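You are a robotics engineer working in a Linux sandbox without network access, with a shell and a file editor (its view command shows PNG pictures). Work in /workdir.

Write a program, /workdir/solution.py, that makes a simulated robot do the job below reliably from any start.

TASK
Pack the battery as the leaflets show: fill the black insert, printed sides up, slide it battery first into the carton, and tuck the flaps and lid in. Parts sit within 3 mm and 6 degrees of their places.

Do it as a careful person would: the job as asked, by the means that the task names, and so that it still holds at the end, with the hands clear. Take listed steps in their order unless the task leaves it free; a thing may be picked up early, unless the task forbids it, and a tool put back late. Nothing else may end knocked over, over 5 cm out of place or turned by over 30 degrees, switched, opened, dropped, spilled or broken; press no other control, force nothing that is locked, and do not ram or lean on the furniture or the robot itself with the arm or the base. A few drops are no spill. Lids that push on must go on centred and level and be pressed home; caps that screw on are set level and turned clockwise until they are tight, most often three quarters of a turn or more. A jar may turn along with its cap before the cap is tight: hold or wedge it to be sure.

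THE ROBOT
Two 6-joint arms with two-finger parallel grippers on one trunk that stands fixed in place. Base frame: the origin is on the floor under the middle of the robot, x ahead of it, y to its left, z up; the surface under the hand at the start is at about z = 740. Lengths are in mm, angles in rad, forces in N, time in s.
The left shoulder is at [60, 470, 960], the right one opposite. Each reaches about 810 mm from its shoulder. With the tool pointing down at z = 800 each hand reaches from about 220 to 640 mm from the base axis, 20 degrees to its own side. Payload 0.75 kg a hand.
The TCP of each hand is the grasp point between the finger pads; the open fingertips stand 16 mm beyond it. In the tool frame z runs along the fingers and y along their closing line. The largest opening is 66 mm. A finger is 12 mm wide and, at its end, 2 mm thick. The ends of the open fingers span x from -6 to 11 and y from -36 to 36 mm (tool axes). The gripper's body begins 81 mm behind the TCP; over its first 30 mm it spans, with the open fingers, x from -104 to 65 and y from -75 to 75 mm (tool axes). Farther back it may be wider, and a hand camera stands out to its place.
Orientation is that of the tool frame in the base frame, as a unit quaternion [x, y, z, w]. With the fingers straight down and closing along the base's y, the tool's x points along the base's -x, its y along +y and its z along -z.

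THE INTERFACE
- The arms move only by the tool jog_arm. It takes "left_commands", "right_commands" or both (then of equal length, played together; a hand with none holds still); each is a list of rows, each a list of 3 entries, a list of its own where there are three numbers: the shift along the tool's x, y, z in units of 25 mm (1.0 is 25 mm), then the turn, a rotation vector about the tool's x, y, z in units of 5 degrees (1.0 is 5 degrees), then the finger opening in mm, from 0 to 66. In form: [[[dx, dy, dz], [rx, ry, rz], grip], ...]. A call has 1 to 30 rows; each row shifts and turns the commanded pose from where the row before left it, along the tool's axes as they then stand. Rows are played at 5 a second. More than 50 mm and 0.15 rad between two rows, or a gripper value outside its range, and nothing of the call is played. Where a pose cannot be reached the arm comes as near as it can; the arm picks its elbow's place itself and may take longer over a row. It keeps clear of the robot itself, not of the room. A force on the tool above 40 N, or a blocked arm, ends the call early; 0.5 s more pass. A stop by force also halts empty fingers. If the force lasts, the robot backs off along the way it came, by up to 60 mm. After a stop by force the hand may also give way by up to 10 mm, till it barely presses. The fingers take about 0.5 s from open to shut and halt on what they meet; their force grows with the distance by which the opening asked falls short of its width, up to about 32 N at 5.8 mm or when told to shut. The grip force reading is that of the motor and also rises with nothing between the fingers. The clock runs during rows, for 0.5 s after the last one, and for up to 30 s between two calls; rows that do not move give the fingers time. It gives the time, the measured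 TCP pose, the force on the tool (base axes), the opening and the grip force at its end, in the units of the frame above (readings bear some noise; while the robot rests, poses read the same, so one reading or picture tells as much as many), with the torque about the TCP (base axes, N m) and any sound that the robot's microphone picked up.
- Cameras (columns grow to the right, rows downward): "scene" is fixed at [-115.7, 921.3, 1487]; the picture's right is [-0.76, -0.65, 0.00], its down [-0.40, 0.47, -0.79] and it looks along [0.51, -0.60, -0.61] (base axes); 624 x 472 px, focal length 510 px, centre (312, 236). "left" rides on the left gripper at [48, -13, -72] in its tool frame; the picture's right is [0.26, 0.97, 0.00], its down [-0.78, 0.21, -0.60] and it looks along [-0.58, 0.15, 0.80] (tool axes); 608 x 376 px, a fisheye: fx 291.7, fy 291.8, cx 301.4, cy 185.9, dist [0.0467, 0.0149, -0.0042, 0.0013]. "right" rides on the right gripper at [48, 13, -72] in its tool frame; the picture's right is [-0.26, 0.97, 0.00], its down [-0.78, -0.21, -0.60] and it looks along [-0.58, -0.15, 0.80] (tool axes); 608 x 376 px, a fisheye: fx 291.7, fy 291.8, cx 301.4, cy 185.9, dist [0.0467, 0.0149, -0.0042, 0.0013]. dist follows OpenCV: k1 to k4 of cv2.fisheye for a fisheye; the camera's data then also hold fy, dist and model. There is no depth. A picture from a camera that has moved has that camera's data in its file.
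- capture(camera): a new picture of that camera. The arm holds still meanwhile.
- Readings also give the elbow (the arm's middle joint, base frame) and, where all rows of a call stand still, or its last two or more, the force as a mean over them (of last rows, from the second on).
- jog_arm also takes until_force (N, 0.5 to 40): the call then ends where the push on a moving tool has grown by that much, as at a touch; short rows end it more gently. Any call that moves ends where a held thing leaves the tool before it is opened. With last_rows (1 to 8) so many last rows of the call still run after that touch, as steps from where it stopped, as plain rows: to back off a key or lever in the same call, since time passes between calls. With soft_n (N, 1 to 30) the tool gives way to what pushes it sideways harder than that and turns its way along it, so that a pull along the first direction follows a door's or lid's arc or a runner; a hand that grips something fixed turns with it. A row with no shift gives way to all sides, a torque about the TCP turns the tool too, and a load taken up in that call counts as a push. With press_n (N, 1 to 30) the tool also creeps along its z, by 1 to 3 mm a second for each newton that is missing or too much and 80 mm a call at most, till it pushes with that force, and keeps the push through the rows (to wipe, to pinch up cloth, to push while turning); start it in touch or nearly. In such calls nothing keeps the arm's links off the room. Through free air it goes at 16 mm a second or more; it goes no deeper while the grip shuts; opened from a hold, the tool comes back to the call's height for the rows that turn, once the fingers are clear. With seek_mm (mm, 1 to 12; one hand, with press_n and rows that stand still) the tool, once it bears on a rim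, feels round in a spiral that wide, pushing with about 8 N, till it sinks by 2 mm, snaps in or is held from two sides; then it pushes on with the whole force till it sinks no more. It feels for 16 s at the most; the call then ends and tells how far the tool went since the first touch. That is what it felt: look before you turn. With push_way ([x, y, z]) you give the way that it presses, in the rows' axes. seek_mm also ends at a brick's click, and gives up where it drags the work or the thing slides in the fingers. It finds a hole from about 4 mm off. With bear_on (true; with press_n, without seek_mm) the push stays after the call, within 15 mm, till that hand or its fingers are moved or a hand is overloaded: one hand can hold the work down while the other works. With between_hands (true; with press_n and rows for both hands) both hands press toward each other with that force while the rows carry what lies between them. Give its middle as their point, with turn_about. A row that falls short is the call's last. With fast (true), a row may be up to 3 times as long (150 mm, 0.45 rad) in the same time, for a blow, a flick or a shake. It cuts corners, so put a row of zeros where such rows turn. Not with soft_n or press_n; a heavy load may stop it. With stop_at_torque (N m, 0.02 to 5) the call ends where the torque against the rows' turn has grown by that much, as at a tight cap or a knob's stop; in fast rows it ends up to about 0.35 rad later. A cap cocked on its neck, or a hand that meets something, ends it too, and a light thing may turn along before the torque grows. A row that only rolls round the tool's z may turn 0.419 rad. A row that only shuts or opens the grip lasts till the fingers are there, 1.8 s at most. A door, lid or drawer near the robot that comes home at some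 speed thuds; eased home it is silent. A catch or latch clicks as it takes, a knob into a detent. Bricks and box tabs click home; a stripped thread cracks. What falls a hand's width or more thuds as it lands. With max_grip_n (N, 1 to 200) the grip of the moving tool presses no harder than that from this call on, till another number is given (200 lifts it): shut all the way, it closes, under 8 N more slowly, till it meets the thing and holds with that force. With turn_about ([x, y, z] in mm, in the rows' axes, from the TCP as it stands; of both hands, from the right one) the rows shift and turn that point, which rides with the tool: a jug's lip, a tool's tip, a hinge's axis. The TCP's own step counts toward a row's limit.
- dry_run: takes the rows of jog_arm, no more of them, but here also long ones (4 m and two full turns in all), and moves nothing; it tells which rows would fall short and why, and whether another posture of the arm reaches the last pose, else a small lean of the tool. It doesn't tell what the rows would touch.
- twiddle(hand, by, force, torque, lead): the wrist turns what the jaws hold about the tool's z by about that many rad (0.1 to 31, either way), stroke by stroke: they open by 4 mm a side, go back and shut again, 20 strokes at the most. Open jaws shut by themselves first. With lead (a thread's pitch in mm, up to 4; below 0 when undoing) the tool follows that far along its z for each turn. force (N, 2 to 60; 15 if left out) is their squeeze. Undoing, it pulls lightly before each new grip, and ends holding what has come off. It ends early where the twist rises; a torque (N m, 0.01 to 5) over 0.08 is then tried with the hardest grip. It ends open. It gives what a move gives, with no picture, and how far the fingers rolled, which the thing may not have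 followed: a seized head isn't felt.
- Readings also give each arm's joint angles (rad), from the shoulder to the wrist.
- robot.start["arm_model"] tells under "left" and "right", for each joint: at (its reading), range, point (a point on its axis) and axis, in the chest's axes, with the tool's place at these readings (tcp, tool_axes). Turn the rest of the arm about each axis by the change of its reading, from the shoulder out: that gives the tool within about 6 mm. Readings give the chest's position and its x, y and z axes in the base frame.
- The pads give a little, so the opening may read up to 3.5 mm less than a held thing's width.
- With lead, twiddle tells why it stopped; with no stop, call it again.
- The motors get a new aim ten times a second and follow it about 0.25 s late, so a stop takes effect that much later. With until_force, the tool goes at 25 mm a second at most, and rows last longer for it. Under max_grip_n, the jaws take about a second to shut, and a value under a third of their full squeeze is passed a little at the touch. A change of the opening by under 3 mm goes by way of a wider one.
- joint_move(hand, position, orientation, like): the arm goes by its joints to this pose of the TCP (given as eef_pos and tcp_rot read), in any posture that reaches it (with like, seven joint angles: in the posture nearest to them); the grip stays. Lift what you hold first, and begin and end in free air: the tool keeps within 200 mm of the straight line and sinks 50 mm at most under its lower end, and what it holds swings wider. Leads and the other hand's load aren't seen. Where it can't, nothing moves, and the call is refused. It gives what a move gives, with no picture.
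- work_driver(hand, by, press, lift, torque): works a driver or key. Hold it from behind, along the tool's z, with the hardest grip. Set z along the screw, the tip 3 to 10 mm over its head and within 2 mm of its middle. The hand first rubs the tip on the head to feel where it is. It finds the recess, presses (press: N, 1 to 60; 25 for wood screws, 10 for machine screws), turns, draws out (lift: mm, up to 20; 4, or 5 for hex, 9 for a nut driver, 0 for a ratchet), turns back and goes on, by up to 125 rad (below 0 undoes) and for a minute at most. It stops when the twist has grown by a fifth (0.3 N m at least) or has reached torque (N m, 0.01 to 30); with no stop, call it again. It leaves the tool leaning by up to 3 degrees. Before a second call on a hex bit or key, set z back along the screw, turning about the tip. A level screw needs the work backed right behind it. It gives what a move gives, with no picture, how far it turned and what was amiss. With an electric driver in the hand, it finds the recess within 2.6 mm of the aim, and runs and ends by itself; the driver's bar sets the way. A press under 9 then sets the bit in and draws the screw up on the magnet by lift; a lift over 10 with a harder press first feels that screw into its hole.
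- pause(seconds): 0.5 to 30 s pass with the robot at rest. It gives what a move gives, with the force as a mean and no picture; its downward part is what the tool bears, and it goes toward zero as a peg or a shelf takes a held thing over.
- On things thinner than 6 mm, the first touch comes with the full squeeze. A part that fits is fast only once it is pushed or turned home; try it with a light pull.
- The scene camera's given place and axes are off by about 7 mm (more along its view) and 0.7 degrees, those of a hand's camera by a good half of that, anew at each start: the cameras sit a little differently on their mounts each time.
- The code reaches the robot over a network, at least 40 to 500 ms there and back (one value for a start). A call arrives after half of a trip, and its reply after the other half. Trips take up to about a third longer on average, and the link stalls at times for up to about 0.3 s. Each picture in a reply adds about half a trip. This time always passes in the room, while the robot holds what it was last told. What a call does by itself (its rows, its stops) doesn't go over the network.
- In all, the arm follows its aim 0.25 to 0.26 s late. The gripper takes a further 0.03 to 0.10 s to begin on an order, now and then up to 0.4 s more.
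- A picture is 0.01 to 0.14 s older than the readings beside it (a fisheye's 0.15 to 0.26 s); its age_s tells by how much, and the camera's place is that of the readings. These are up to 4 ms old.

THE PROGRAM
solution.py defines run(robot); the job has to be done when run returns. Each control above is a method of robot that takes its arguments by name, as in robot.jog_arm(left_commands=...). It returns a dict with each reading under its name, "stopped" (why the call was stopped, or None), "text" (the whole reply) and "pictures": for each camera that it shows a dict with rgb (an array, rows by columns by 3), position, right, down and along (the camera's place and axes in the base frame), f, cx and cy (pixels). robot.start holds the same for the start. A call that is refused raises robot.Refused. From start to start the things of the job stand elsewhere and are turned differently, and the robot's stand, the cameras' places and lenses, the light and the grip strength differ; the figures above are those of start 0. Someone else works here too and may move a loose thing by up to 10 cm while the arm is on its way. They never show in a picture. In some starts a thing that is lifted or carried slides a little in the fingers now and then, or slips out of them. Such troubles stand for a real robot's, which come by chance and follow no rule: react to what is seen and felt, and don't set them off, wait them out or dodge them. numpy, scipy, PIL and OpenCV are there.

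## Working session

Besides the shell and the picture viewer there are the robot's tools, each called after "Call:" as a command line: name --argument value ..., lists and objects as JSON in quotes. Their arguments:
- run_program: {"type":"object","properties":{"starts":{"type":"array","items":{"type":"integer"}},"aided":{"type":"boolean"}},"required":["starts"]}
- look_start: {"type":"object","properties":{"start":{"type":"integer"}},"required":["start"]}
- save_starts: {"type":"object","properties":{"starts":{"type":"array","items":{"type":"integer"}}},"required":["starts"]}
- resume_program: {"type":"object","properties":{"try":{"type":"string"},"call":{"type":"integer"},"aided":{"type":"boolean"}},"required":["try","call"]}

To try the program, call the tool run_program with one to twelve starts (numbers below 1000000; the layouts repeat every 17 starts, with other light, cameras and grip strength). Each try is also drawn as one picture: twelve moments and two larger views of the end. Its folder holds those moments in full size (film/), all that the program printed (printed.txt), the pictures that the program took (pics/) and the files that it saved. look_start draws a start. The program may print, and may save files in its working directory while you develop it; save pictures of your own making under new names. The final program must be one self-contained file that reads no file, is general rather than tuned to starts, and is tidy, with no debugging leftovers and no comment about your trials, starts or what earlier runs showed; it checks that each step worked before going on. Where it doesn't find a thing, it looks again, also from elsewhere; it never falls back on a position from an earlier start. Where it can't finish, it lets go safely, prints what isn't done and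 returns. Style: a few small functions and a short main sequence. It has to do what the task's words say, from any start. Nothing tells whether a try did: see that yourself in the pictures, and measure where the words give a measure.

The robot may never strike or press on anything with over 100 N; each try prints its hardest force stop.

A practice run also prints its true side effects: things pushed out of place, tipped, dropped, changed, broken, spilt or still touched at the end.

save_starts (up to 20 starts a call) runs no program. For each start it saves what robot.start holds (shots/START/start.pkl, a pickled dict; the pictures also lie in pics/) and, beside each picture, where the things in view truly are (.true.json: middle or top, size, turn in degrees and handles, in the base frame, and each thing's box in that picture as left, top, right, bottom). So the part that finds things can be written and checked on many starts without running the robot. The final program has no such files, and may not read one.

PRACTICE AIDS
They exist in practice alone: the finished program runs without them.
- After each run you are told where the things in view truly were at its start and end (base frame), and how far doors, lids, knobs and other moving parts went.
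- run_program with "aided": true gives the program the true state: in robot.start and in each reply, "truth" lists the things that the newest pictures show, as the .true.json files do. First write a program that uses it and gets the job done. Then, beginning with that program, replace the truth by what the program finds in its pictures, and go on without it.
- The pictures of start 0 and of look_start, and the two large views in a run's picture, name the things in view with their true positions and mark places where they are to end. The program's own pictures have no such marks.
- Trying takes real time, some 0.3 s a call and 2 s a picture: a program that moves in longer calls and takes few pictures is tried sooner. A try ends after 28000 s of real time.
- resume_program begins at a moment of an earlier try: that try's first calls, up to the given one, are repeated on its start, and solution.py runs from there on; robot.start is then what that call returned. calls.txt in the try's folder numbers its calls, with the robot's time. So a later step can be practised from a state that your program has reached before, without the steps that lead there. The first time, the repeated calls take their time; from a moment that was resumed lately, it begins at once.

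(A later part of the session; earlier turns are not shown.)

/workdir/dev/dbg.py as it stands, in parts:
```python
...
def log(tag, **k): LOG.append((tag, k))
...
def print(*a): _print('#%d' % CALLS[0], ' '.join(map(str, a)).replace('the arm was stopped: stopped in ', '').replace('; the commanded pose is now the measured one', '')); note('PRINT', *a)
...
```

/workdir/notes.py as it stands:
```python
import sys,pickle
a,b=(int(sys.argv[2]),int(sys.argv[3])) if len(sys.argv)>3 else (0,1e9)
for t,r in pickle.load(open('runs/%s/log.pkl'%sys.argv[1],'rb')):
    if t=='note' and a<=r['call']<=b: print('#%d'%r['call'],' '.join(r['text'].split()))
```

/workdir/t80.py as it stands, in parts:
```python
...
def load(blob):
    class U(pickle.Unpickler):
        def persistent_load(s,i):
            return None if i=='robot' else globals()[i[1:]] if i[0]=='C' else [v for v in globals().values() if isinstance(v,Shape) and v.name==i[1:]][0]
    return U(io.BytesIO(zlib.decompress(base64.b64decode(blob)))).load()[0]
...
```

```bash
cd /workdir && cat sf.py | head -40; grep -n "REST" src/c_shapes.py; python3 - <<'EOF'
import pickle,numpy as np
np.set_printoptions(precision=1,suppress=True)
L=pickle.load(open('runs/113_start3050/log.pkl','rb'))
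pics={r['call']:r for t,r in L if t=='pic'}
for t,r in L:
    if t=='fit' and r['shape']=='parts rest' and r['call'] in pics:
        p=pics[r['call']];T=p['hand']@p['camera']@r['T'];print(r['call'],r['ok'],T[:3,3],np.degrees(np.arctan2(T[1,0],T[0,0])).round(1))
EOF
```

```text
# sf.py run:call ... : pictures with the last fit of each shape
from off import *
import sys
SH={s.name:s for s in (INSERT,REST,STRIP,BOOKLET,BATTERY,CARTON)};ims=[];s=1
for a in sys.argv[1:]:
    if ':' not in a: s=float(a);continue
    run,n=a.split(':');run=run.replace('_','_start');n=int(n);L=pickle.load(open('runs/%s/log.pkl'%run,'rb'))
    r=[r for t,r in L if t=='pic' and r['call']<=n][-1];n=r['call']
    arm=Arm(Rb,r['side']);arm.camera=r['camera'];v=View(arm,r['picture'])
    for h in finger_hulls(r['width']): v.hide(inv(arm.camera),h)
    im=cv2.resize((255*(r['picture']['rgb']/255.)**.7).astype(np.uint8),None,fx=s,fy=s,interpolation=cv2.INTER_CUBIC)
    for f in {f['shape']:f for t,f in L if t=='fit' and f['call']==n}.values(): draw(v,f['T'],SH[f['shape']].edges,im,s)
    cv2.putText(im,'%s #%d'%(run,n),(3,14),0,.5,(255,255,0));ims.append(im)
save(tile(ims,max(1,int(2/s+.3))))
66:REST = Shape("parts rest", (290, 110, 6), [frame((-145, 145, -55, 55), 6, -BRIGHTER, corner=3, gap=6)], [],
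11 True [197.6 166.9 733.6] -111.7
11 True [197.6 166.9 733.6] -111.7
12 True [194.4 165.4 740. ] -111.5
14 False [201.9 170.7 736.2] -111.4
16 False [202.2 169.6 740.2] -111.0
18 False [201.2 174.9 739.9] -111.1
19 False [201.9 171.6 740. ] -110.9
21 False [198.4 173.4 740.1] -110.7
22 False [198.9 172.3 740. ] -110.7
24 False [204.7 168.4 739. ] -110.9
26 False [199.  168.5 740.3] -111.2
28 False [208.2 165.2 740.7] -110.6
30 False [202.4 172.9 740.1] -110.8
```

```bash
cd /workdir && cat src/c_shapes.py src/d_vision.py
```

```text
# ---------------------------------------------------------------- what the things look like

RED, GREEN, BLUE, MAT_HUE = np.eye(4)               # the layers of a picture in which edges are sought
GREENER, YELLOWER, BRIGHTER = (GREEN - RED / 2 - BLUE / 2) / 45, (RED - BLUE) / 50, (RED + GREEN + BLUE) / 150
MAT, PLATE, WHITE, BLACK = (60, 135, 75), (185, 188, 188), (225, 225, 225), (35, 35, 38)


def edge(a, b, contrast, facing=(0, 0, 1), gap=3):
    """Points along an edge. To its right, the colour grows along `contrast`; it shows toward `facing`."""
    a, b = np.array(a, float), np.array(b, float)
    count = max(2, int(norm(b - a) / gap))
    return np.array([np.r_[a + share * (b - a), (b - a) / norm(b - a), contrast, facing]
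                     for share in (np.arange(count) + .5) / count])


def frame(box, z, contrast, side=0, lean=1, corner=1, gap=3):
    """The four edges of a level rectangle; they show from outside (side 1), inside (-1) or above (0)."""
    x0, x1, y0, y1 = box
    corners = np.array([[x0, y0, z], [x1, y0, z], [x1, y1, z], [x0, y1, z]], float)
    edges = []
    for a, b in zip(corners, np.roll(corners, -1, 0)):
        along = (b - a) / norm(b - a)
        facing = side * np.cross(along, [0, 0, 1]) + [0, 0, lean]
        edges.append(edge(a + corner * along, b - corner * along, contrast, facing, gap))
    return np.vstack(edges)


def outline(box, height, contrast, corner=1, gap=3):
    """A block's silhouette: its far upper and its near lower edges."""
    return np.vstack([frame(box, height, contrast, -1, 0, corner, gap), frame(box, 0, contrast, 1, 0, corner, gap)])


def within(points, box):
    return ((points[..., :2] > box[::2]) & (points[..., :2] < box[1::2])).all(-1)


def around(x, y, length, width):
    return x - length / 2, x + length / 2, y - width / 2, y + width / 2


class Shape:
    """A kind of thing: its size, outline and marks, a rough drawing to search for, and where its top is higher or lower."""

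    def __init__(self, name, size, border, marks, drawing, relief=(), dark=False):
        self.name, self.size, self.drawing = name, np.array(size), drawing
        self.marks, self.edges = np.vstack(marks or border), np.vstack(border + marks)
        self.on_black = self.marks if dark else self.edges
        self.corners = np.array(list(itertools.product((-.5, .5), (-.5, .5), (0, 1)))) * size
        self.relief = [(around(0, 0, *size[:2]), size[2]), *relief]

    def top(self, points, margin=.8):
        """The height of the top at points, or near them if it is higher there."""
        heights = np.full(len(points), -99.)
        for box, height in self.relief:
            heights[within(points, box + np.array([-1, 1, -1, 1]) * (margin if height >= self.size[2] else -margin))] = height
        return heights


BOOKLET_POCKET, BATTERY_POCKET, SLOT = (20.6, 79.4, -37.7, 37.7), (-84.4, 4, -20.1, 20.1), (-53.6, -26.8, -40.8, 40.8)
RIMS = np.vstack([frame(box, 14, 3 * BRIGHTER, -1, -.2) for box in (BOOKLET_POCKET, BATTERY_POCKET, SLOT)])
BODY = -93.5, 93.5, -50, 50
INSERT = Shape("insert", (187, 100, 14), [frame(BODY, 14, MAT_HUE, corner=8)],
               [RIMS[~within(RIMS, BATTERY_POCKET) & ~within(RIMS, SLOT)]],
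               [((-118, 118, -74, 74), MAT), ((-96, 96, -53, 53), (60, 60, 62))],
               [(BOOKLET_POCKET, 7.2), (around(50, 17.5, 51, 29), 4.2), (around(50, -17.5, 51, 29), 4.2), (BATTERY_POCKET, 7.1), (SLOT, 3)])
REST = Shape("parts rest", (290, 110, 6), [frame((-145, 145, -55, 55), 6, -BRIGHTER, corner=3, gap=6)], [],
             [((-175, 175, -85, 85), MAT), ((-145, 145, -55, 55), PLATE)],
             [(around(*block), 20.5) for block in ((10, 30, 34, 14), (10, -30, 34, 14), (100, 0, 36, 50), (-90, 0, 60, 21))])
BARS = [(-21.3, 10.7, -9.9, -2.6), (-21.3, 10.7, 2.6, 9.9)]
STRIP = Shape("strip pack", (48, 26, 2), [outline((-23.8, 23.8, -12.9, 12.9), 2, GREENER, gap=2)],
              [edge((12.7, -12, 2), (12.7, 12, 2), BRIGHTER / 2, gap=2)] + [frame(bar, 2, -BRIGHTER / 2, gap=2) for bar in BARS],
              [((-24, 24, -13, 13), (90, 50, 160)), ((12.7, 24, -13, 13), (225, 165, 205))] + [(bar, WHITE) for bar in BARS])
TITLE = (-19.1, 18.6, 22.8, 31.3)
BOOKLET = Shape("booklet", (56, 72, 3), [frame((-28, 28, -36, 36), 3, -2 * BRIGHTER, gap=2)], [frame(TITLE, 3, BRIGHTER, gap=2)],
                [((-40, 40, -48, 48), (130, 150, 135)), ((-28, 28, -36, 36), WHITE), (TITLE, (100, 100, 100)),
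                 ((-23.5, 20, -28, 19), (190, 190, 190))])
RATING = -38.4, -.2, 6.3, 14.4
CELL, BOARD = outline((-42.5, 45, -18.2, 18.2), 4.6, MAT_HUE, gap=2), outline((0, 42.5, -17.8, 17.8), 3.4, MAT_HUE, gap=2)
BATTERY = Shape("battery", (86, 37, 4.6), [CELL[CELL[:, 0] < 27], BOARD[BOARD[:, 0] > 29]],
                [frame((-38.3, -19.4, 6.3, 14.5), 4.6, -BRIGHTER, gap=1.5), frame((-16.5, -.1, 6.3, 13.8), 4.6, -BRIGHTER, gap=1.5),
                 edge((-38, -15, 4.6), (-17, -15, 4.6), -2 * BRIGHTER, gap=2), edge((4, -15.2, 4.6), (19, -15.2, 4.6), -2 * BRIGHTER, gap=2),
                 frame((30, 34, -14.7, -7.7), 4.3, -BRIGHTER / 2 - YELLOWER / 2, corner=.5, gap=.7)],
                [((-43, 43, -18.5, 18.5), BLACK), (RATING, (130, 150, 170)), ((30, 43, -15, -7.5), (150, 110, 60)),
                 ((-38, -10, -1.5, 3.5), (80, 85, 90)), ((-38, 17, -10, -3), (55, 55, 60)), ((4, 19, -15, -11.5), (110, 120, 130)),
                 ((-38, -17, -15, -12), (80, 80, 85))], [((29, 45, -20, 20), 3.4)], dark=True)
BARCODE, BAND, TOP = (0, 48, 72, 92.2), (-54.5, 54.5, -99, -85.2), frame((-54.5, 54.5, -99, 99), 20, GREEN / 100, -1, -.22, 3)
CARTON = Shape("carton", (109, 198, 20), [TOP[TOP[:, 1] > -83]],
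               [frame(BARCODE, 20, -BRIGHTER / 3, gap=1.5), frame(BAND, 20, -.35 * YELLOWER, corner=3)],
               [((-85, 85, -125, 150), MAT), ((-58, 58, -105, 99), (65, 68, 75)), ((-52, 52, 99, 128), WHITE),
                (BAND, (200, 130, 45)), (BARCODE, (170, 170, 170))])


def finger_edges(width):
    """The edges of the fingers that stand out against the table, in the hand's frame."""
    edges = []
    for side in (1, -1):
        tip, heel, back, knuckle, root = (np.array(
            [[-4.8, 0, -.5], [4.8, 0, .3], [-4.8, 1.54, -.75], [-14.2, 21.6, 46], [24.8, 5.45, 56]])
            + [0, width / 2, 0]) * [1, side, 1]
        for a, b, first, last in ((tip, heel, .1, .9), (back, knuckle, .6, .03), (heel, root, .03, .8)):
            edges.append(edge(a + first * (b - a), a + last * (b - a), side * GREEN / 50, gap=1.6))
    return np.vstack(edges)


def finger_hulls(width):
    points = np.array([[-5, 0, -1], [5, 0, 0], [-5, 1.6, -1], [-14.2, 21.6, 46], [24.8, 5.4, 56], [-14, 5, 46],
                       [-16, 45, 41], [-21, 45, 56], [-21, 5, 56], [28, 6, 86], [3, 45, 86]]) + [0, width / 2, 0]
    return [part * [1, side, 1] for side in (1, -1) for part in (points[:6], points[3:])]


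# ---------------------------------------------------------------- seeing

class View:
    """A picture of a hand's camera, with the parts that the fingers hide."""

    def __init__(self, arm, picture):
        self.arm, self.lens = arm, picture
        self.rgb = cv2.GaussianBlur(picture["rgb"].astype(np.float32), (0, 0), .7)
        self.layers = np.dstack([self.rgb, tones(self.rgb)[..., 1]]).astype(np.float32)
        self.light = cv2.GaussianBlur(255 * (picture["rgb"] / 255) ** 2.2, (0, 0), .7).astype(np.float32)
        self.clear = np.zeros(self.rgb.shape[:2], np.uint8)
        self.clear[4:-4, 4:-4] = 1

    @property
    def pose(self):
        return self.arm.pose @ self.arm.camera

    def pixels(self, T, points):
        """Where points show that are given in a frame T, which is given in the camera's."""
        points, lens = apply(T, points), self.lens
        out = np.hypot(points[..., 0], points[..., 1]) + 1e-9
        angle = np.arctan2(out, points[..., 2])
        bent = angle * np.polyval([*lens["dist"][::-1], 1], angle**2)
        return points[..., :2] * (bent / out)[..., None] * [lens["f"], lens["fy"]] + [lens["cx"], lens["cy"]]

    def hide(self, T, corners):
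        points = np.array([a + share * (b - a) for a in corners for b in corners for share in (0, .25, .5)])
        hull = cv2.convexHull(self.pixels(T, points).astype(np.int32))
        cv2.fillConvexPoly(self.clear, hull, 0)
        cv2.polylines(self.clear, [hull], True, 0, 7)

    def sample(self, image, pixels):
        pixels = pixels.astype(np.float32)
        return cv2.remap(image, pixels[..., 0], pixels[..., 1], cv2.INTER_LINEAR)

    def colours(self, frame, points):
        """The colours at points that are given in a frame."""
        return self.sample(self.rgb, self.pixels(inv(self.pose) @ frame, points))

    def feel_edges(self, T, edges, radius):
        """Search across each edge point: gives its pixel, its normal, the way to the edge, and whether it shows."""
        points, along, contrast, facing = np.split(edges, [3, 6, 10], axis=1)
        at = self.pixels(T, points)
        normal = (self.pixels(T, points + .1 * along) - at)[:, ::-1] * [-1, 1]
        normal /= norm(normal, axis=1, keepdims=True)
        steps = np.arange(-radius - 1, radius + 1.1, .5)
        line = at[:, None] + steps[:, None] * normal[:, None]
        clear = self.sample(self.clear, line)
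        layers, light = (np.gradient(self.sample(image, line), .5, axis=1) * clear[..., None] for image in (self.layers, self.light))
        slope, fine = (layers * contrast[:, None]).sum(2), (light * contrast[:, None, :3]).sum(2)
        by_hue = contrast[:, 3] > 0
        slope[by_hue] += (layers[by_hue] @ BRIGHTER / 2).clip(0)
        fine[by_hue] = norm(layers[by_hue, :, :3], axis=2)
        best = (np.minimum(slope, .3 + .1 * slope) * (1 - .4 * (steps / radius)**2)).argmax(1)
        way, peak = steps[best], slope[np.arange(len(at)), best]
        for _ in range(3):
            weight = fine.clip(0)**2 * np.exp(-(steps - way[:, None])**2 / 3) + 1e-9
            way = weight @ steps / weight.sum(1)
        glare = (self.sample(self.rgb, line).min((1, 2)) > 245) & (contrast.sum(1) < 0)
        shows = (((inv(T)[:3, 3] - points) * facing).sum(1) > 0) & (clear[:, len(steps) // 2] > 0) & ~glare
        return at, normal, np.where(peak > .06, way, 99), shows

    def descend(self, T, edges, doubt, radius, twist):
        """Fit a pose to the edges within so many pixels: gives the motion to it and how well that is known."""
        for radius in [*np.geomspace(radius, 2, 6).round(), 2]:
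            at, normal, way, shows = self.feel_edges(T @ motion(twist), edges, radius)
            slopes = np.array([((self.pixels(T @ motion(twist + step), edges[:, :3]) - at) * normal).sum(1) * 100
                               for step in np.eye(6) / 100]).T
            step = np.zeros(6)
            for spread in np.geomspace(radius / 2, max(radius / 6, .6), 6):
                weight = shows / (1 + ((way - slopes @ step) / spread)**2)**2 / max(1, spread)**2
                known = slopes.T @ (slopes * weight[:, None])
                step = np.linalg.solve(known + inv(doubt), slopes.T @ (weight * way) - inv(doubt) @ twist)
            twist = twist + step
        return twist, known

    def align(self, T, edges, doubt, reach, least, start=np.zeros(6)):
        """The best fit from a start and from `reach` mm around it, a near one first: its agreement, its motion, and what it tells."""
        fits, expected = [], min(least, self.feel_edges(T @ motion(start), edges, 2)[3].sum())
        for x, y, share in ((0, 0, .1), (0, 0, 1), (0, 0, .4), (1, 0, .7), (-1, 0, .7), (0, 1, .7), (0, -1, .7)):
            radius = 2 + share * reach * 290 / norm(T[:3, 3])
            twist, known = self.descend(T, edges, doubt, radius, start + [x * reach, y * reach, 0, 0, 0, 0])
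            fits.append((self.agreement(T @ motion(twist), edges, max(expected, least / 2)) - norm((twist - start)[:3]) / 80, twist, known))
            if fits[-1][0] > .9:
                break
        _, twist, known = max(fits, key=lambda fit: fit[0])
        return self.agreement(T @ motion(twist), edges, least), twist, known

    def agreement(self, T, edges, least=1):
        """The share of the edge points in view, so many at the least, that the picture bears out along and across."""
        near = max(1, 160 / norm(T[:3, 3]))
        *_, way, shows = self.feel_edges(T, edges, round(2 * near))
        met, along = shows & (abs(way) < 1.3 * near), abs(edges[:, 3]) > .7
        return min(met.sum() / max(shows.sum(), least), *[(met[some].sum() + 8) / (shows[some].sum() + 8) for some in (along, ~along)])

    def share(self, T, shape, margin=0):
        """How much of a thing's top, and of a margin around it, is in clear view."""
        top = (grid(3, 1 / 6) + [0, 0, 1]) * (shape.size + [2 * margin, 2 * margin, 0])
        return self.sample(self.clear, self.pixels(T, top)).mean()

    def candidates(self, shape, middle, reach, count=6):
        """The poses within reach of a place at which the picture, seen from above, is most like the shape's drawing."""
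        scale = max(shape.size) / 32
        half = int(max(np.hypot(box[1], box[3]) for box, _ in shape.drawing) / scale) + 2
        span, yaws = int(reach / scale), np.arange(0, 360, 6)
        pixels = self.pixels(inv(self.pose) @ pose(*middle + [0, 0, shape.size[2]]), grid(half + span, scale))
        image, clear = tones(self.sample(self.rgb, pixels)), self.sample(self.clear, pixels)[..., None]
        scores = np.array([likeness(image, clear, shape, apply(pose(yaw=-yaw), grid(half, scale))) for yaw in yaws])
        found = []
        while scores.max() > .4 and len(found) < count:
            turn, row, column = np.unravel_index(scores.argmax(), scores.shape)
            found.append(pose(*middle + grid(span, scale)[row, column], yaw=yaws[turn]))
            scores[abs((yaws - yaws[turn] + 180) % 360 - 180) < 120, max(row - 8, 0):row + 9, max(column - 8, 0):column + 9] = 0
        return found


def grid(half, scale):
    steps = np.arange(-half, half + 1) * scale
    return np.dstack([*np.meshgrid(steps, steps), np.zeros((len(steps), len(steps)))])


def tones(rgb):
    """Brightness and two hues, of which a shadow changes only the first."""
    return np.log(np.add(rgb, 15) / 115) @ np.array([[1 / 3, -1.5, 1], [1 / 3, 3, 0], [1 / 3, -1.5, -1]])


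def likeness(image, clear, shape, points):
    """The correlation of a shape's drawing with an image at each place, over the image's clear parts."""
    def total(a, b):
        return fftconvolve(a.astype(np.float32), b[::-1, ::-1].astype(np.float32), "valid", axes=(0, 1))

    def spread(squares, sums):
        return (squares - sums**2 / count).sum(2).clip(0) + .002 * count[..., 0]

    paint, inside = np.zeros(points.shape), np.zeros((*points.shape[:2], 1))
    for box, colour in shape.drawing:
        paint[within(points, box)], inside[within(points, box)] = tones(colour), 1
    image, count = image * clear, total(clear, inside).clip(0) + 1
    seen, drawn = total(image, inside), total(clear, paint)
    shared = (total(image, paint) - seen * drawn / count).sum(2) * np.sqrt(count[..., 0] / inside.sum())
    return shared / np.sqrt(spread(total(image**2, inside), seen) * spread(total(clear, paint**2), drawn))


LEVEL = np.diag([15, 15, .5, .15, .15, 8]) ** 2     # the doubt about a thing that lies flat at a known height
ASTRAY = np.diag([15, 15, 8, 8, 8, 8]) ** 2         # about one that fell or was moved
TIPPED = np.diag([5, 2, 2, .4, 4, 1.5]) ** 2        # and about the insert as it hangs out of the carton


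class Thing:
    """A thing of the job. Its `home` is where it last lay flat, a part's `seat` its place in the insert."""

    def __init__(self, shape, place, seat=None):
        self.shape, self.pose, self.home, self.seat = shape, place, place, seat
        self.doubt, self.lost, self.seated, self.grips_tried = LEVEL, False, False, []

    def correct(self, change):
        self.pose = self.pose @ motion(change)


class Belief:
    """A Kalman filter over the arms' joint offsets and the poses of the things that lie still."""

    def __init__(self, arms):
        """At first the hands may be turned by some degrees from their readings, but shifted by little."""
        self.members, self.doubt = [], np.zeros((0, 0))
        for arm in arms:
            usual = shoulder(arm.side) @ pose(420, 0, -150)
            shift = jacobian(arm.side, joints(arm.side, usual), usual @ TCP)[:3]
            self.forget(arm, inv(np.eye(6) / .06**2 + shift.T @ shift / 5**2))

    def rows(self, member):
        return np.eye(len(self.doubt))[6 * self.members.index(member):][:6]

    def forget(self, member, doubt):
        if member not in self.members:
            self.members.append(member)
            self.doubt = np.pad(self.doubt, (0, 6))
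        rows = self.rows(member)
        others = np.eye(len(self.doubt)) - rows.T @ rows
        self.doubt = others @ self.doubt @ others + rows.T @ doubt @ rows

    def age(self, arm):
        """The offsets hold less well the farther the arm has gone since its last picture."""
        rows = self.rows(arm)
        self.doubt += rows.T @ rows * (.001**2 + .00025**2 * arm.travel)
        arm.travel = 0

    def slopes(self, arm, place):
        """How a pose that the arm's camera sees hangs on its offsets; at the bare readings, so that the same view always tells the same."""
        return jacobian(arm.side, arm.q, links(arm.side, arm.q)[-1] @ inv(arm.pose) @ place) @ self.rows(arm)

    def spread(self, arm, place):
        """The doubt that the arm's offsets cast on a pose that its camera sees."""
        slopes = self.slopes(arm, place)
        return slopes @ self.doubt @ slopes.T

    def take_in(self, view, thing, twist, known, sure):
        """Correct the arm and the things by a fit. One far from what was expected counts only if it is sure."""
        link = self.rows(thing) - self.slopes(view.arm, thing.pose @ motion(twist))
        noise = inv(known + 1e-4 * np.eye(6)) + np.diag([.1, .1, .15, .08, .08, .05])**2
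        for moved in (False, True):
            weight = inv(link @ self.doubt @ link.T + noise)
            if moved or twist @ weight @ twist < 25:
                break
            if not sure:
                return False
            self.forget(thing, thing.doubt)
        gain = self.doubt @ link.T @ weight
        self.doubt = self.doubt - gain @ link @ self.doubt
        for member, change in zip(self.members, (gain @ twist).reshape(-1, 6)):
            member.correct(change)
        return True
```

```bash
cd /workdir && python3 sf.py 1 113_3050:9 113_3050:11 113_3050:12 113_3050:16
```

```text
(no output)
```

View /workdir/v/a.png

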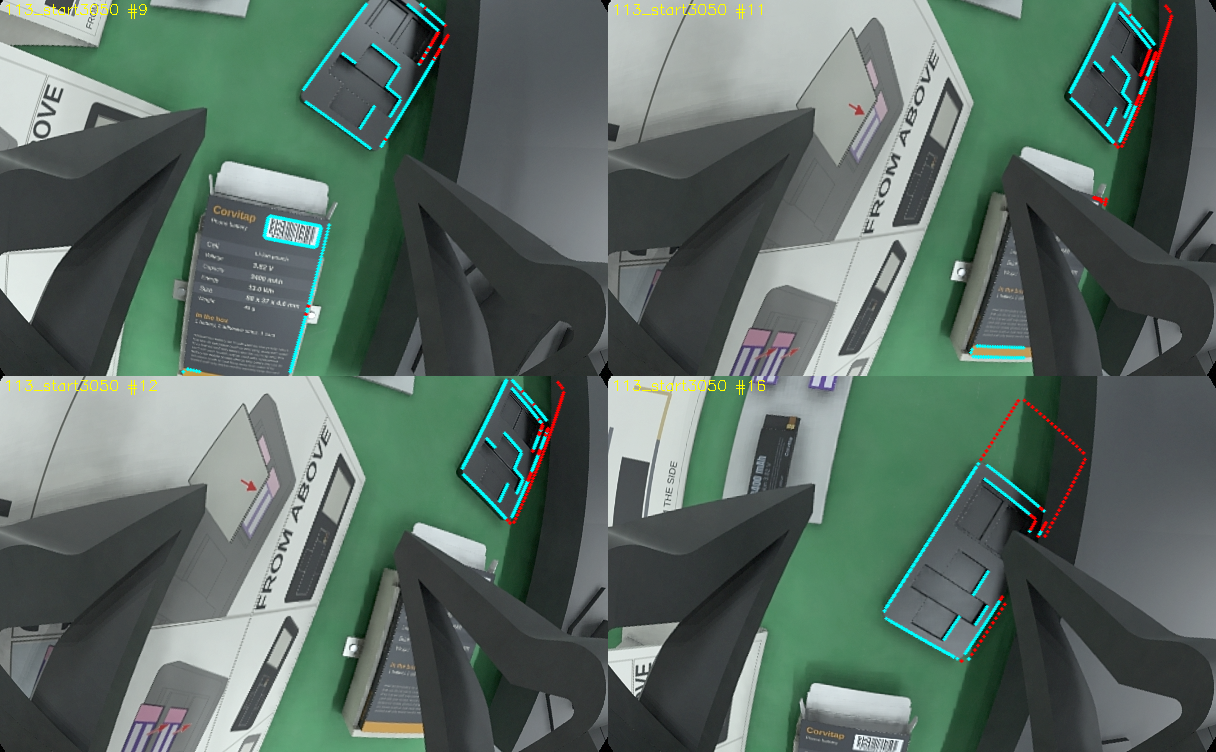

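```bash
cd /workdir && python3 notes.py 113_start3053 150 470 | grep -v "settle\|fingers" | cut -c1-170 | grep -v "track l carton\|track l parts rest" | head -150
```

```text
#158 GRASP left insert level [346.59 188.02 739.77 0.05 -0.07 -80.48] grip [12.3 0. 9.62 0. 5. 90. ] got [12.24 1.52 11.21]
#160 hold insert w 15.9 1.00 86/92 [-0.22 0.59 -0.08 -0.61 0.26 0.02] hand [12.41 0.81 11.35 -0.57 4.11 89.96]
#163 hold insert w 15.8 0.98 92/93 [ 1.34 0.79 -2.31 0.27 -3.62 -0.73] hand [11.91 0.22 12.93 3.06 4.35 90.96]
#164 jog_arm stopped in row 9 (left hand): the held thing left the tool; the commanded p []
#164 PRINT Trying again: the arm was stopped: stopped in row 9 (left hand): the held thing left the tool; the commanded pose is now the measured one
#198 PRINT Trying again: the insert was not found
#227 PRINT Trying again: the insert was not found
#256 PRINT Trying again: the insert was not found
#267 track l insert True 0.79 148/185 [ 1.01 -0.67 1.13 -0.11 -0.14 0.49]
#267 track l insert True 0.79 148/185 [-0.12 0.14 0.72 -0.06 -0.1 0.06]
#267 ADOPT insert True [428.49 269.15 744.11 -2.41 1.04 -88.8 ] -> [427.96 268.41 740.36 -0.01 0.01 -88.31] level
#268 track l insert True 0.81 149/185 [-0.16 -0.1 0.67 -0.02 -0.1 0.08]
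#268 track l battery True 1.00 95/95 [-0.26 -0.01 1.01 -0.9 1.23 -0.01]
#268 track l battery True 1.00 95/95 [-0.08 -0.04 0.25 -0.7 0.5 0.01]
#268 ADOPT battery True [426.15 329.34 752.02 -2.03 4.18 -87.47] -> [426.2 329.54 753.13 -2.6 5.35 -87.53] astray
#268 track l insert True 0.79 148/185 [-0.09 0.07 0.51 -0.03 -0.07 0.05]
#268 misfit battery False [-0.11 0.44 -0.27 -0.09 0.37 1.44] 0.32 33/95
#269 track l insert True 0.79 147/185 [-0.11 -0.05 0.49 -0.01 -0.08 0.1 ]
#269 track l booklet True 1.00 118/118 [-0.12 0.01 0.3 0.32 -0.04 0.09]
#269 track l booklet True 1.00 118/118 [-0.01 -0. 0.01 0.03 -0. 0.01]
#269 ADOPT booklet True [426.28 220.82 756.84 0.27 -2.22 -95.81] -> [426.29 220.94 757.12 0.58 -2.26 -95.72] astray
#269 track l insert True 0.79 147/185 [-0.05 0.05 0.39 -0.02 -0.07 0.07]
#269 misfit booklet False [-1.74 -3.35 7.84 -0.12 -2.44 -7.56] 1.00 118/118
#271 track l insert True 0.62 161/257 [ 0.93 -0.06 1.74 0.35 -0.27 0.18]
#271 track l booklet True 0.99 162/164 [-0.85 -0.74 1.26 0.28 -0.15 -0.44]
#271 track l booklet True 0.99 162/164 [ 0. -0. 0.01 0.01 -0.01 -0. ]
#271 track l booklet True 0.99 162/164 [ 0. 0. -0. -0.01 0. 0. ]
#271 ADOPT booklet True [425.63 221.91 758.28 0.88 -2.4 -96.16] -> [425.63 221.91 758.28 0.89 -2.4 -96.17] astray
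#275 track l insert True 0.75 118/157 [ 0.43 -1.46 -0.26 0.14 -0.5 -0.73]
#275 track l booklet True 1.00 126/126 [-0.92 1.5 -0.21 0.24 -0.03 0.78]
#277 track l insert True 0.69 112/158 [ 0.81 0.27 -0.06 -0.05 -0.24 -0.07]
#277 track l booklet True 0.98 125/126 [-0.56 0.09 0.18 -0.04 -0.03 0.05]
#279 track l insert True 0.68 89/134 [ 0.06 -0.13 0.86 0.17 -0.17 -0.42]
#279 track l booklet True 0.99 127/129 [-0.31 0.01 -0.29 0.07 -0.13 0.23]
#285 GRASP left booklet astray [427.31 222.77 757.78 0.91 -2.19 -95.23] grip [ -0. -12. -1. 0. 0. -90.] got [ -0.02 -11.31 -0.63]
#287 hold booklet w 50.2 0.99 127/129 [-0.31 0.01 -0.29 0.07 -0.13 0.23] hand [ -0.02 -11.31 -0.63 0.24 0.11 -90.1 ]
#287 PRINT Trying again: the booklet is not held
#293 track l insert False 0.50 109/179 [ 0.98 1.16 -0.99 -0.05 -0.06 -0.04]
#297 track l insert True 0.64 154/194 [-0.87 1.46 0.98 0.08 -0.17 0.4 ]
#297 track l booklet True 1.00 164/164 [-0. 0. 0.15 -0.47 -0.02 -0.01]
#297 track l booklet True 1.00 164/164 [-0. 0. 0.01 -0.08 -0.02 -0. ]
#297 ADOPT booklet True [427.51 218.76 754.11 -4.27 -0.54 -89.1 ] -> [427.52 218.76 754.26 -4.73 -0.57 -89.11] astray
#297 track l insert True 0.64 153/194 [-0.12 0.06 0.53 -0. -0.08 -0.01]
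#297 misfit booklet False [-0.38 -2.3 4.96 -3.39 -0.47 -0.89] 1.00 164/164
#299 track l insert False 0.46 136/191 [ 0.64 0.27 1.42 0.22 -0.32 0.13]
#299 track l booklet True 1.00 164/164 [ 0.65 0.09 1.54 0.33 0.32 -0.22]
#299 track l booklet True 1.00 164/164 [-0.01 0.01 0. -0. 0.01 0. ]
#299 track l booklet True 1.00 164/164 [-0. 0. -0. 0.01 -0.01 -0. ]
#299 ADOPT booklet True [427.66 218.08 755.57 -4.41 -0.24 -89.36] -> [427.67 218.1 755.57 -4.41 -0.24 -89.36] astray
#302 track l insert True 0.58 95/163 [ 2.95 0.05 0.25 0.25 -0.1 -0.35]
#302 track l booklet True 1.00 164/164 [-0.8 1.45 0.73 -0.23 -0.29 0.13]
#304 track l insert True 0.59 94/160 [-0.61 -0.2 -0.25 0.04 -0.04 0.11]
#304 track l booklet True 1.00 164/164 [-0.06 -0.56 -0.59 -0.44 -0.21 0.07]
#306 track l insert True 0.61 85/139 [-0.12 0.17 1.67 0.08 -0.33 0.12]
#306 track l booklet True 0.97 162/164 [ 0.1 -0.53 -0.95 -0.38 -0.27 0.04]
#315 GRASP left booklet astray [428.36 219.36 755.1 -4.83 -0.2 -89.17] grip [ 0. 0. -0.17 0. 10. -90. ] got [-0. 1.41 0.6 ]
#317 hold booklet w 50.3 0.97 162/164 [ 0.1 -0.53 -0.95 -0.38 -0.27 0.04] hand [ -0. 1.41 0.6 0.1 10.19 -89.95]
#317 PRINT Trying again: the booklet is not held
#323 track l insert True 0.74 135/182 [ 2.95 2.12 -1.25 -0.1 -0.08 0.2 ]
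#323 track l booklet True 1.00 160/160 [ 0. 0. 0. -0.08 0. -0. ]
#323 track l booklet True 1.00 160/160 [ 0. 0. 0. -0. 0.01 0. ]
#323 ADOPT booklet True [428.08 220.19 754.66 -5.26 0.18 -89.35] -> [428.08 220.19 754.66 -5.34 0.19 -89.35] astray
#323 track l insert True 0.76 138/182 [-0.15 0.39 -0.01 0.02 -0.03 0.04]
#323 misfit booklet False [-1.93 -1.8 5.84 -5.23 0.25 -1.12] 1.00 160/160
#326 track l insert False 0.52 139/189 [-0.29 -0.08 1.58 -0.08 -0.16 0.16]
#326 track l booklet True 1.00 163/164 [ 0.42 -0.69 1.25 0.01 0.08 -0.21]
#326 track l booklet True 1.00 163/164 [-0.02 0.01 0. -0. 0.02 0. ]
#326 track l booklet True 1.00 163/164 [-0. 0. 0. -0. 0.01 0. ]
#326 ADOPT booklet True [427.25 219.78 755.79 -5.37 0.27 -89.57] -> [427.26 219.8 755.8 -5.37 0.3 -89.57] astray
#329 track l insert True 0.67 145/205 [ 0.53 1.96 2.1 0.17 -0.78 -0.13]
#329 track l booklet True 1.00 164/164 [-0.4 1.21 -1.46 0.27 0.21 0.36]
#331 track l insert True 0.78 128/165 [-1.36 -2.62 -1.41 -0.11 -0.11 0.23]
#331 track l booklet True 0.98 102/103 [ 0.8 0.24 0.8 0.05 -0.15 -0.19]
#333 track l insert True 0.83 120/149 [ 1.57 0.03 0.2 0.06 -0.32 -0.02]
#333 track l booklet True 1.00 88/89 [-0.03 0.75 0.77 0.03 0.19 -0.14]
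#351 GRASP left booklet astray [427.57 219.88 753.82 -5.46 0.19 -89.41] grip [ -0. -24. -0.17 0. 10. -90. ] got [ -0.01 -24.45 -1.04]
#353 hold booklet w 55.5 1.00 72/73 [ 0.02 -0.8 -1.16 1.4 0.91 0.06] hand [ -0.06 -23.65 0.69 0.88 8.55 -89.95]
#355 hold booklet w 55.5 0.85 63/73 [ 0.06 -0.1 -0.04 0.14 0.22 -0.04] hand [ -0.11 -23.54 0.8 1.1 8.4 -89.87]
#364 track l insert True 0.75 162/194 [ 3.01 -0.31 1.07 0.02 -0.23 -0.44]
#364 track l strip pack True 1.00 146/146 [ 0.05 -0.03 0.13 -0.01 -0.02 0.12]
#364 track l strip pack True 1.00 146/146 [-0.01 0.01 0.12 -0.01 -0.02 0. ]
#364 ADOPT strip pack True [413.48 220.44 746.76 -2.01 1.66 -88.81] -> [413.44 220.39 745.65 -0. -0. -88.7 ] level
#364 track l insert True 0.74 160/194 [ 0.19 0.87 -0.15 -0.01 0. -0.13]
#364 misfit strip pack False [-2.73 0.85 0.85 -1.3 0.74 -0.52] 1.00 146/146
#365 track l insert True 0.73 161/194 [ 0.37 0.17 -0.05 -0.02 -0.01 -0.12]
#365 track l strip pack True 1.00 146/146 [-0.01 0.06 -0.05 -0. 0.01 -0.05]
#365 track l strip pack True 1.00 146/146 [ 0. 0. -0.05 -0. 0.01 -0. ]
#365 ADOPT strip pack True [446.11 221.75 745.26 -2.63 1.34 -87.43] -> [446.16 221.76 745.49 -0. 0. -87.49] level
#365 track l insert True 0.73 160/194 [ 0.03 0.14 0.03 -0.01 -0. -0.09]
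#365 misfit strip pack False [-3.1 -1.05 -0.23 -1.52 0.74 0.77] 1.00 146/146
#369 track l insert True 0.72 137/173 [-0.47 1.97 -2.05 -0.09 -0.56 0.65]
#371 track l insert True 0.67 116/149 [-0.04 -0.22 0.45 0.01 -0.36 -0.19]
#375 GRASP left insert level [428.2 268.04 741. -0.05 -0.28 -88.25] grip [ 12.3 0. 10.03 0. 10. -90. ] got [12.31 -1. 10.5 ]
#377 hold insert w 16.0 0.83 69/87 [ 0.29 -0.41 -0.99 0.12 -0.74 0.22] hand [ 12.17 -0.62 11.34 -0.78 9.69 -90.11]
#378 jog_arm stopped in row 5 (left hand): the held thing left the tool; the commanded p []
#378 PRINT Trying again: the arm was stopped: stopped in row 5 (left hand): the held thing left the tool; the commanded pose is now the measured one
#388 track l insert True 0.86 202/232 [ 0.84 -0.29 2.59 -0.36 -0.44 -0.46]
#388 track l insert True 0.86 203/232 [-0.42 0.24 1.06 -0.12 -0.25 0.16]
#388 ADOPT insert True [424.29 250.35 743.63 -0.27 -2.56 -88.42] -> [424.49 250.23 740.82 -0.01 -0.02 -88.79] level
#389 track l insert True 0.87 204/232 [-0.36 -0.08 0.75 -0.04 -0.21 0.19]
#389 track l battery True 0.99 94/95 [ 0.08 -0.11 0.66 -2. -0.51 0.08]
#389 track l battery True 0.99 94/95 [ 0.08 -0.11 0.6 -1.87 -0.42 0.06]
#389 ADOPT battery True [422.98 308.58 754.17 -3.4 -0.82 -87.17] -> [422.98 308.5 754.65 -4.19 -1.48 -87.05] astray
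#389 track l insert True 0.86 203/232 [-0.11 -0. 0.53 -0.05 -0.16 0.12]
#389 misfit battery False [ 0.81 -0.03 -0.41 0.15 0.11 1.13] 0.32 31/95
#390 track l insert True 0.87 205/232 [-0.22 0.03 0.49 -0.03 -0.14 0.05]
#390 track l strip pack True 1.00 146/146 [-0.06 0.11 0.05 -0.01 -0.01 -0.32]
#390 track l strip pack True 1.00 146/146 [-0.03 0.01 0.05 -0.01 -0.01 -0.01]
#390 ADOPT strip pack True [408.1 200.2 744.91 -0.85 -2.3 -88.27] -> [408.2 200.25 745.43 -0. -0. -88.6 ] level
#390 track l insert True 0.87 204/232 [-0.08 0.03 0.36 -0.03 -0.12 0.04]
#390 misfit strip pack True [-0.22 -0.12 -0.24 -0.43 -1.5 0.28] 1.00 146/146
#391 track l insert True 0.87 204/232 [-0.12 -0. 0.17 -0.01 -0.11 0.12]
#391 track l strip pack True 1.00 146/146 [ 0.32 -0.03 0.14 -0.01 -0.02 -0.01]
#391 track l strip pack True 1.00 146/146 [-0.03 0. 0.14 -0.01 -0.02 -0. ]
#391 ADOPT strip pack True [444.41 201.67 746.92 -0.02 -0.18 -89.04] -> [444.39 201.34 745.54 -0. -0. -89.05] level
#391 track l insert True 0.87 204/232 [-0.02 -0. 0.15 -0.02 -0.1 0.07]
#391 misfit strip pack True [-0.68 1.11 0.82 -0.16 -0.49 -0.36] 1.00 146/146
#393 track l booklet True 0.99 162/164 [ 3.74 0.39 0.83 0.39 -0.45 -0.27]
#393 track l booklet True 0.99 162/164 [-0. 0.04 0.82 0.02 -0.08 0.03]
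#393 track l booklet True 0.99 162/164 [-0.01 -0.02 0.15 0.02 -0.03 -0. ]
#393 ADOPT booklet True [ 504.62 84.19 760.09 0.37 -0.53 -104.92] -> [ 504.59 84.18 759.53 -0. 0. -104.9 ] level
#397 track l booklet True 1.00 164/164 [-0.22 -0.44 0.42 0.05 -0.04 -0.1 ]
#399 track l booklet True 0.99 162/164 [-0.03 -0.47 0.02 0.08 -0.01 -0.06]
#409 GRASP left booklet level [ 504.59 84.55 759.58 -0.02 -0. -104.94] grip [ 0. 0. 1.18 0. 27. -90. ] got [-0. -0.02 -0.2 ]
#411 hold booklet w 55.3 0.70 98/141 [ 0.41 -0.89 3.51 -1.05 -0.49 0. ] hand [ -0.45 0.94 -3.7 -0.59 27.97 -90.18]
#413 hold booklet w 55.3 0.85 128/142 [-0.4 0.73 -2.78 1.28 0.47 0.19] hand [ -0.04 0.18 -0.92 -0.05 26.69 -90.13]
#413 track l insert True 0.70 97/124 [ 2.43 1.67 2.64 0.33 -0.3 -0.77]
#415 hold booklet w 55.3 0.98 138/142 [ 0.04 -0.02 0.09 0.36 0.28 0.02] hand [ -0.07 0.2 -1.01 0.26 26.33 -90.01]
#415 track l insert True 0.68 59/89 [-3.11 0.79 0.84 0.05 -0.44 0.37]
#426 track l insert True 0.78 146/184 [-0.19 -0.67 -0.14 -0.01 -0.4 0.51]
#426 misfit booklet False [-0.29 0.34 0.98 0.24 -1.58 1.07] 0.99 162/164
#426 PRINT Trying again: the booklet does not lie in its pocket
#430 track l insert True 0.65 132/185 [-0.72 -0.05 -0.28 -0.03 -0.16 0.03]
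#430 track l booklet True 1.00 164/164 [ 0.02 0.01 0.31 -0. -0.02 0.06]
#430 track l booklet True 1.00 164/164 [-0.02 -0.02 0.18 -0. -0.02 0. ]
#430 ADOPT booklet True [426.21 200.5 749.69 0.21 -1.89 -87.52] -> [426.25 200.49 749.54 0. -0. -87.47] level
#430 track l insert True 0.66 129/185 [ 0.3 -0.04 0.02 -0.01 -0.06 -0.02]
#430 misfit booklet True [-0.1 0.31 0.4 0.3 -1.52 1.16] 1.00 164/164
#433 track l insert True 0.81 122/149 [-0.19 0.09 -0.55 -0.22 -1.2 0.48]
#433 track l battery True 0.92 86/95 [ 0.1 -0.14 -1.55 2.52 5.75 -0.76]
#433 track l battery True 0.93 86/95 [ 0.01 0.02 -0.1 0.11 0.53 0.11]
#433 track l battery True 0.93 86/95 [ 0. 0. -0.01 0.02 0.02 0.01]
#433 ADOPT battery True [422.93 308.45 753.57 -1.73 3.95 -88.18] -> [422.95 308.44 753.47 -1.6 4.46 -88.09] astray
#435 track l insert True 0.85 184/217 [ 1.52 0.88 0.79 0.27 -0.64 -0.18]
#435 track l battery True 0.92 87/94 [-0.75 0.13 -0.05 -1.66 0.38 -0.04]
#437 track l insert True 0.91 212/233 [-0.16 -0.01 -0.12 0.11 -0.3 0.09]
#437 track l battery True 0.88 83/94 [ 0.1 -0.06 0.07 -0.43 0.21 -0.01]
#439 track l insert True 0.89 219/241 [ 0.01 -1.08 -0.4 0.2 -0.15 -0.14]
#439 track l battery True 0.86 68/81 [ 0.45 0.23 -0.25 1.06 0.23 0.15]
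#448 GRASP left battery astray [422.97 308.17 753.66 -1.68 4.79 -88.05] grip [20. 0. -0.67 0. 10. 0. ] got [20.04 0.04 -1. ]
```

View /workdir/runs/113_start3053/film.png

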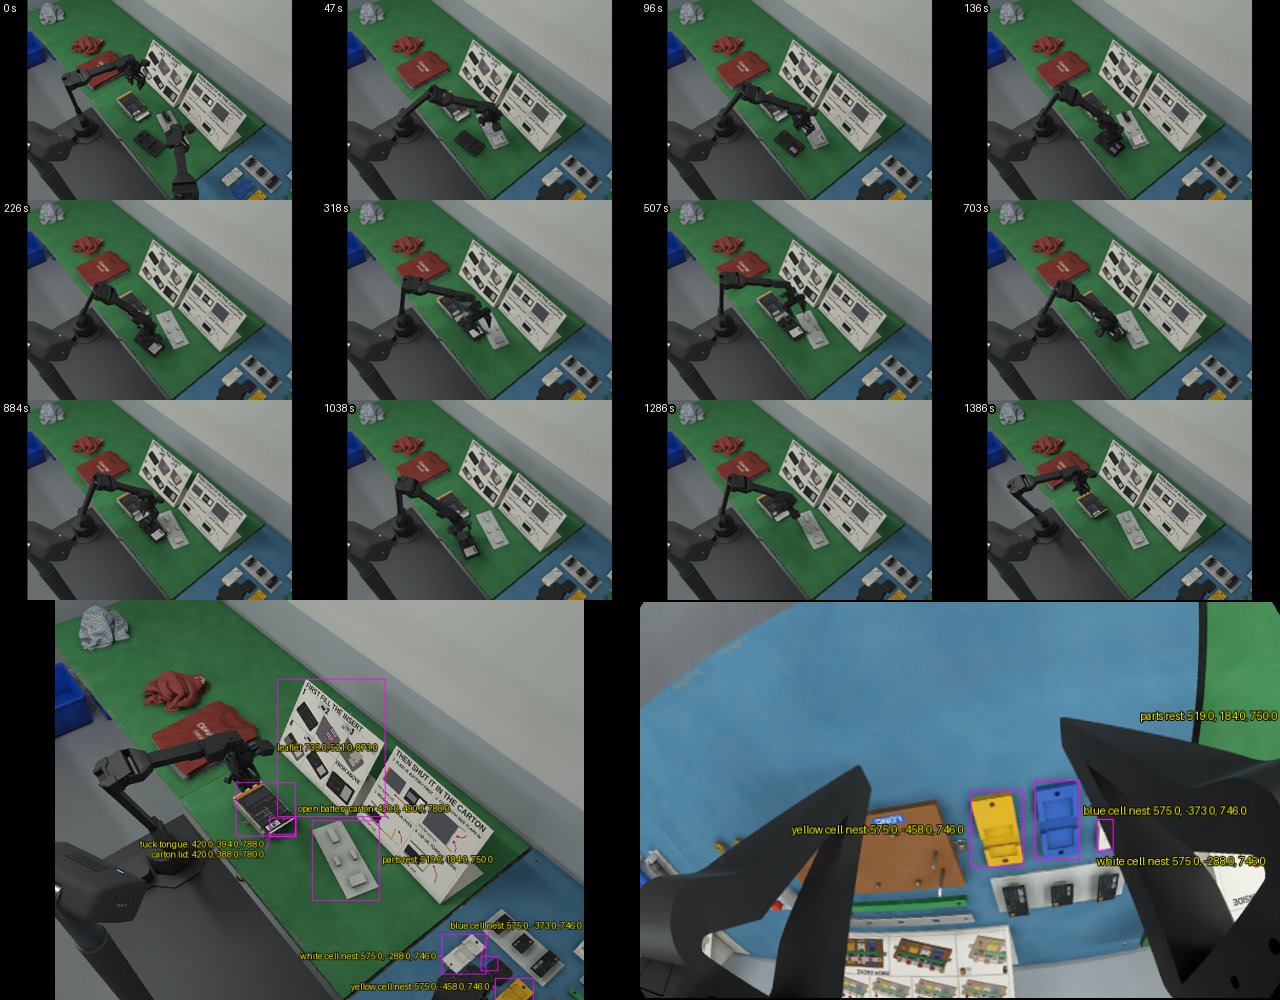

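```bash
cd /workdir && python3 notes.py 113_start3053 590 670 | cut -c1-170; python3 - <<'EOF'
import pickle,numpy as np
L=pickle.load(open('/workdir/runs/113_start3053/log.pkl','rb'))
last=None
for t,r in L:
    if t=='pic' and r.get('truth'):
        T=r['truth'];f=lambda n:' '.join('%.0f'%t['now'] for t in T if t['name']==n)
        s='lid %s tongue %s'%(f('carton lid'),f('tuck tongue'))
        if s!=last and f('carton lid') and f('tuck tongue'): print(r['call'],s); last=s
EOF
python3 sf.py 1 113_3053:170 113_3053:267 113_3053:617 113_3053:627 113_3053:639 113_3053:652
```

```text
#591 hold insert w 13.7 0.89 53/58 [ 0.09 -0.24 -2.15 -1.02 -0.18 0.33] hand [86.46 -0.72 11.1 0.29 4.04 89.67]
#591 track l carton True 0.58 26/30 [0.97 0.06 0.81 0.02 0.09 0.14]
#592 slide 160 1 [ 1.36 0.28 0.04 -0.1 -0.07 -0.06]
#594 fingers (18.7,) w 18.4 [ 0.73 -0.54 0.41] F 0.0
#596 fingers (66,) w 66.0 [ 0.42 -0.1 -0.04] F 0.0
#598 track l carton True 0.93 106/110 [-1.4 0.96 -0.69 -0.01 -0.1 0.14]
#603 track l carton True 0.93 107/111 [-0.2 -0.26 -0. 0. -0.05 0.07]
#608 track l carton True 1.00 94/94 [ 0.23 -0.58 -0.2 -0.01 -0.06 -0.2 ]
#610 jog_arm ['heard: thud']
#613 track l carton True 1.00 120/120 [-0.27 0.49 0.27 0. 0.07 0.08]
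#615 jog_arm ['heard: thud']
#618 track l carton True 0.95 109/112 [-0.42 0.01 0.12 0.02 -0.01 0.19]
#620 track l carton True 1.00 182/182 [ 1.17 -0.8 0.69 -0.23 -0.37 0.37]
#627 track l carton True 0.91 104/109 [ 0.01 0.78 0.01 0. -0.04 -0.22]
#627 band (np.float64(-24.0), np.float64(-4.75))
#627 PRINT Trying again: the lid is not tucked in
#630 fingers (66,) w 65.5 [-0.95 1.13 0.52] F 0.0
#632 track l carton True 1.00 181/181 [-0.02 -0.41 -0.26 0.05 -0.18 0.21]
#639 track l carton True 0.97 110/112 [ 0.01 0.45 0.18 0.05 0.1 -0.05]
#639 band (np.float64(-24.0), np.float64(-4.5))
#639 PRINT Trying again: the lid is not tucked in
#642 fingers (66,) w 66.2 [ 0.85 -0.09 0.33] F 0.0
#644 track l carton True 1.00 180/180 [ 0.1 -0.76 -0.39 -0.13 -0.22 0.02]
#647 jog_arm stopped in row 4 (left hand): the held thing left the tool; the commanded p []
#647 PRINT Trying again: the arm was stopped: stopped in row 4 (left hand): the held thing left the tool; the commanded pose is now the measured one
#650 fingers (66,) w 65.9 [-1.09 -0.24 1.28] F 0.0
#652 track l carton True 1.00 181/181 [-0.9 1.76 -0.17 0.12 0.05 0.03]
#654 jog_arm ['heard: thud']
#656 jog_arm ['heard: thud, thud']
#659 track l carton True 0.93 106/110 [ 0.04 -1.47 0.27 0.01 0.05 0.01]
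#659 band (np.float64(-5.5), np.float64(0.0))
#660 PRINT The battery is packed.
3 lid 100 tongue 80
170 lid 135 tongue 91
287 lid 134 tongue 91
317 lid 128 tongue 91
353 lid 129 tongue 91
377 lid 115 tongue 92
577 lid 114 tongue 92
608 lid 113 tongue 92
627 lid 115 tongue 92
652 lid 91 tongue 89
659 lid 11 tongue -7
```

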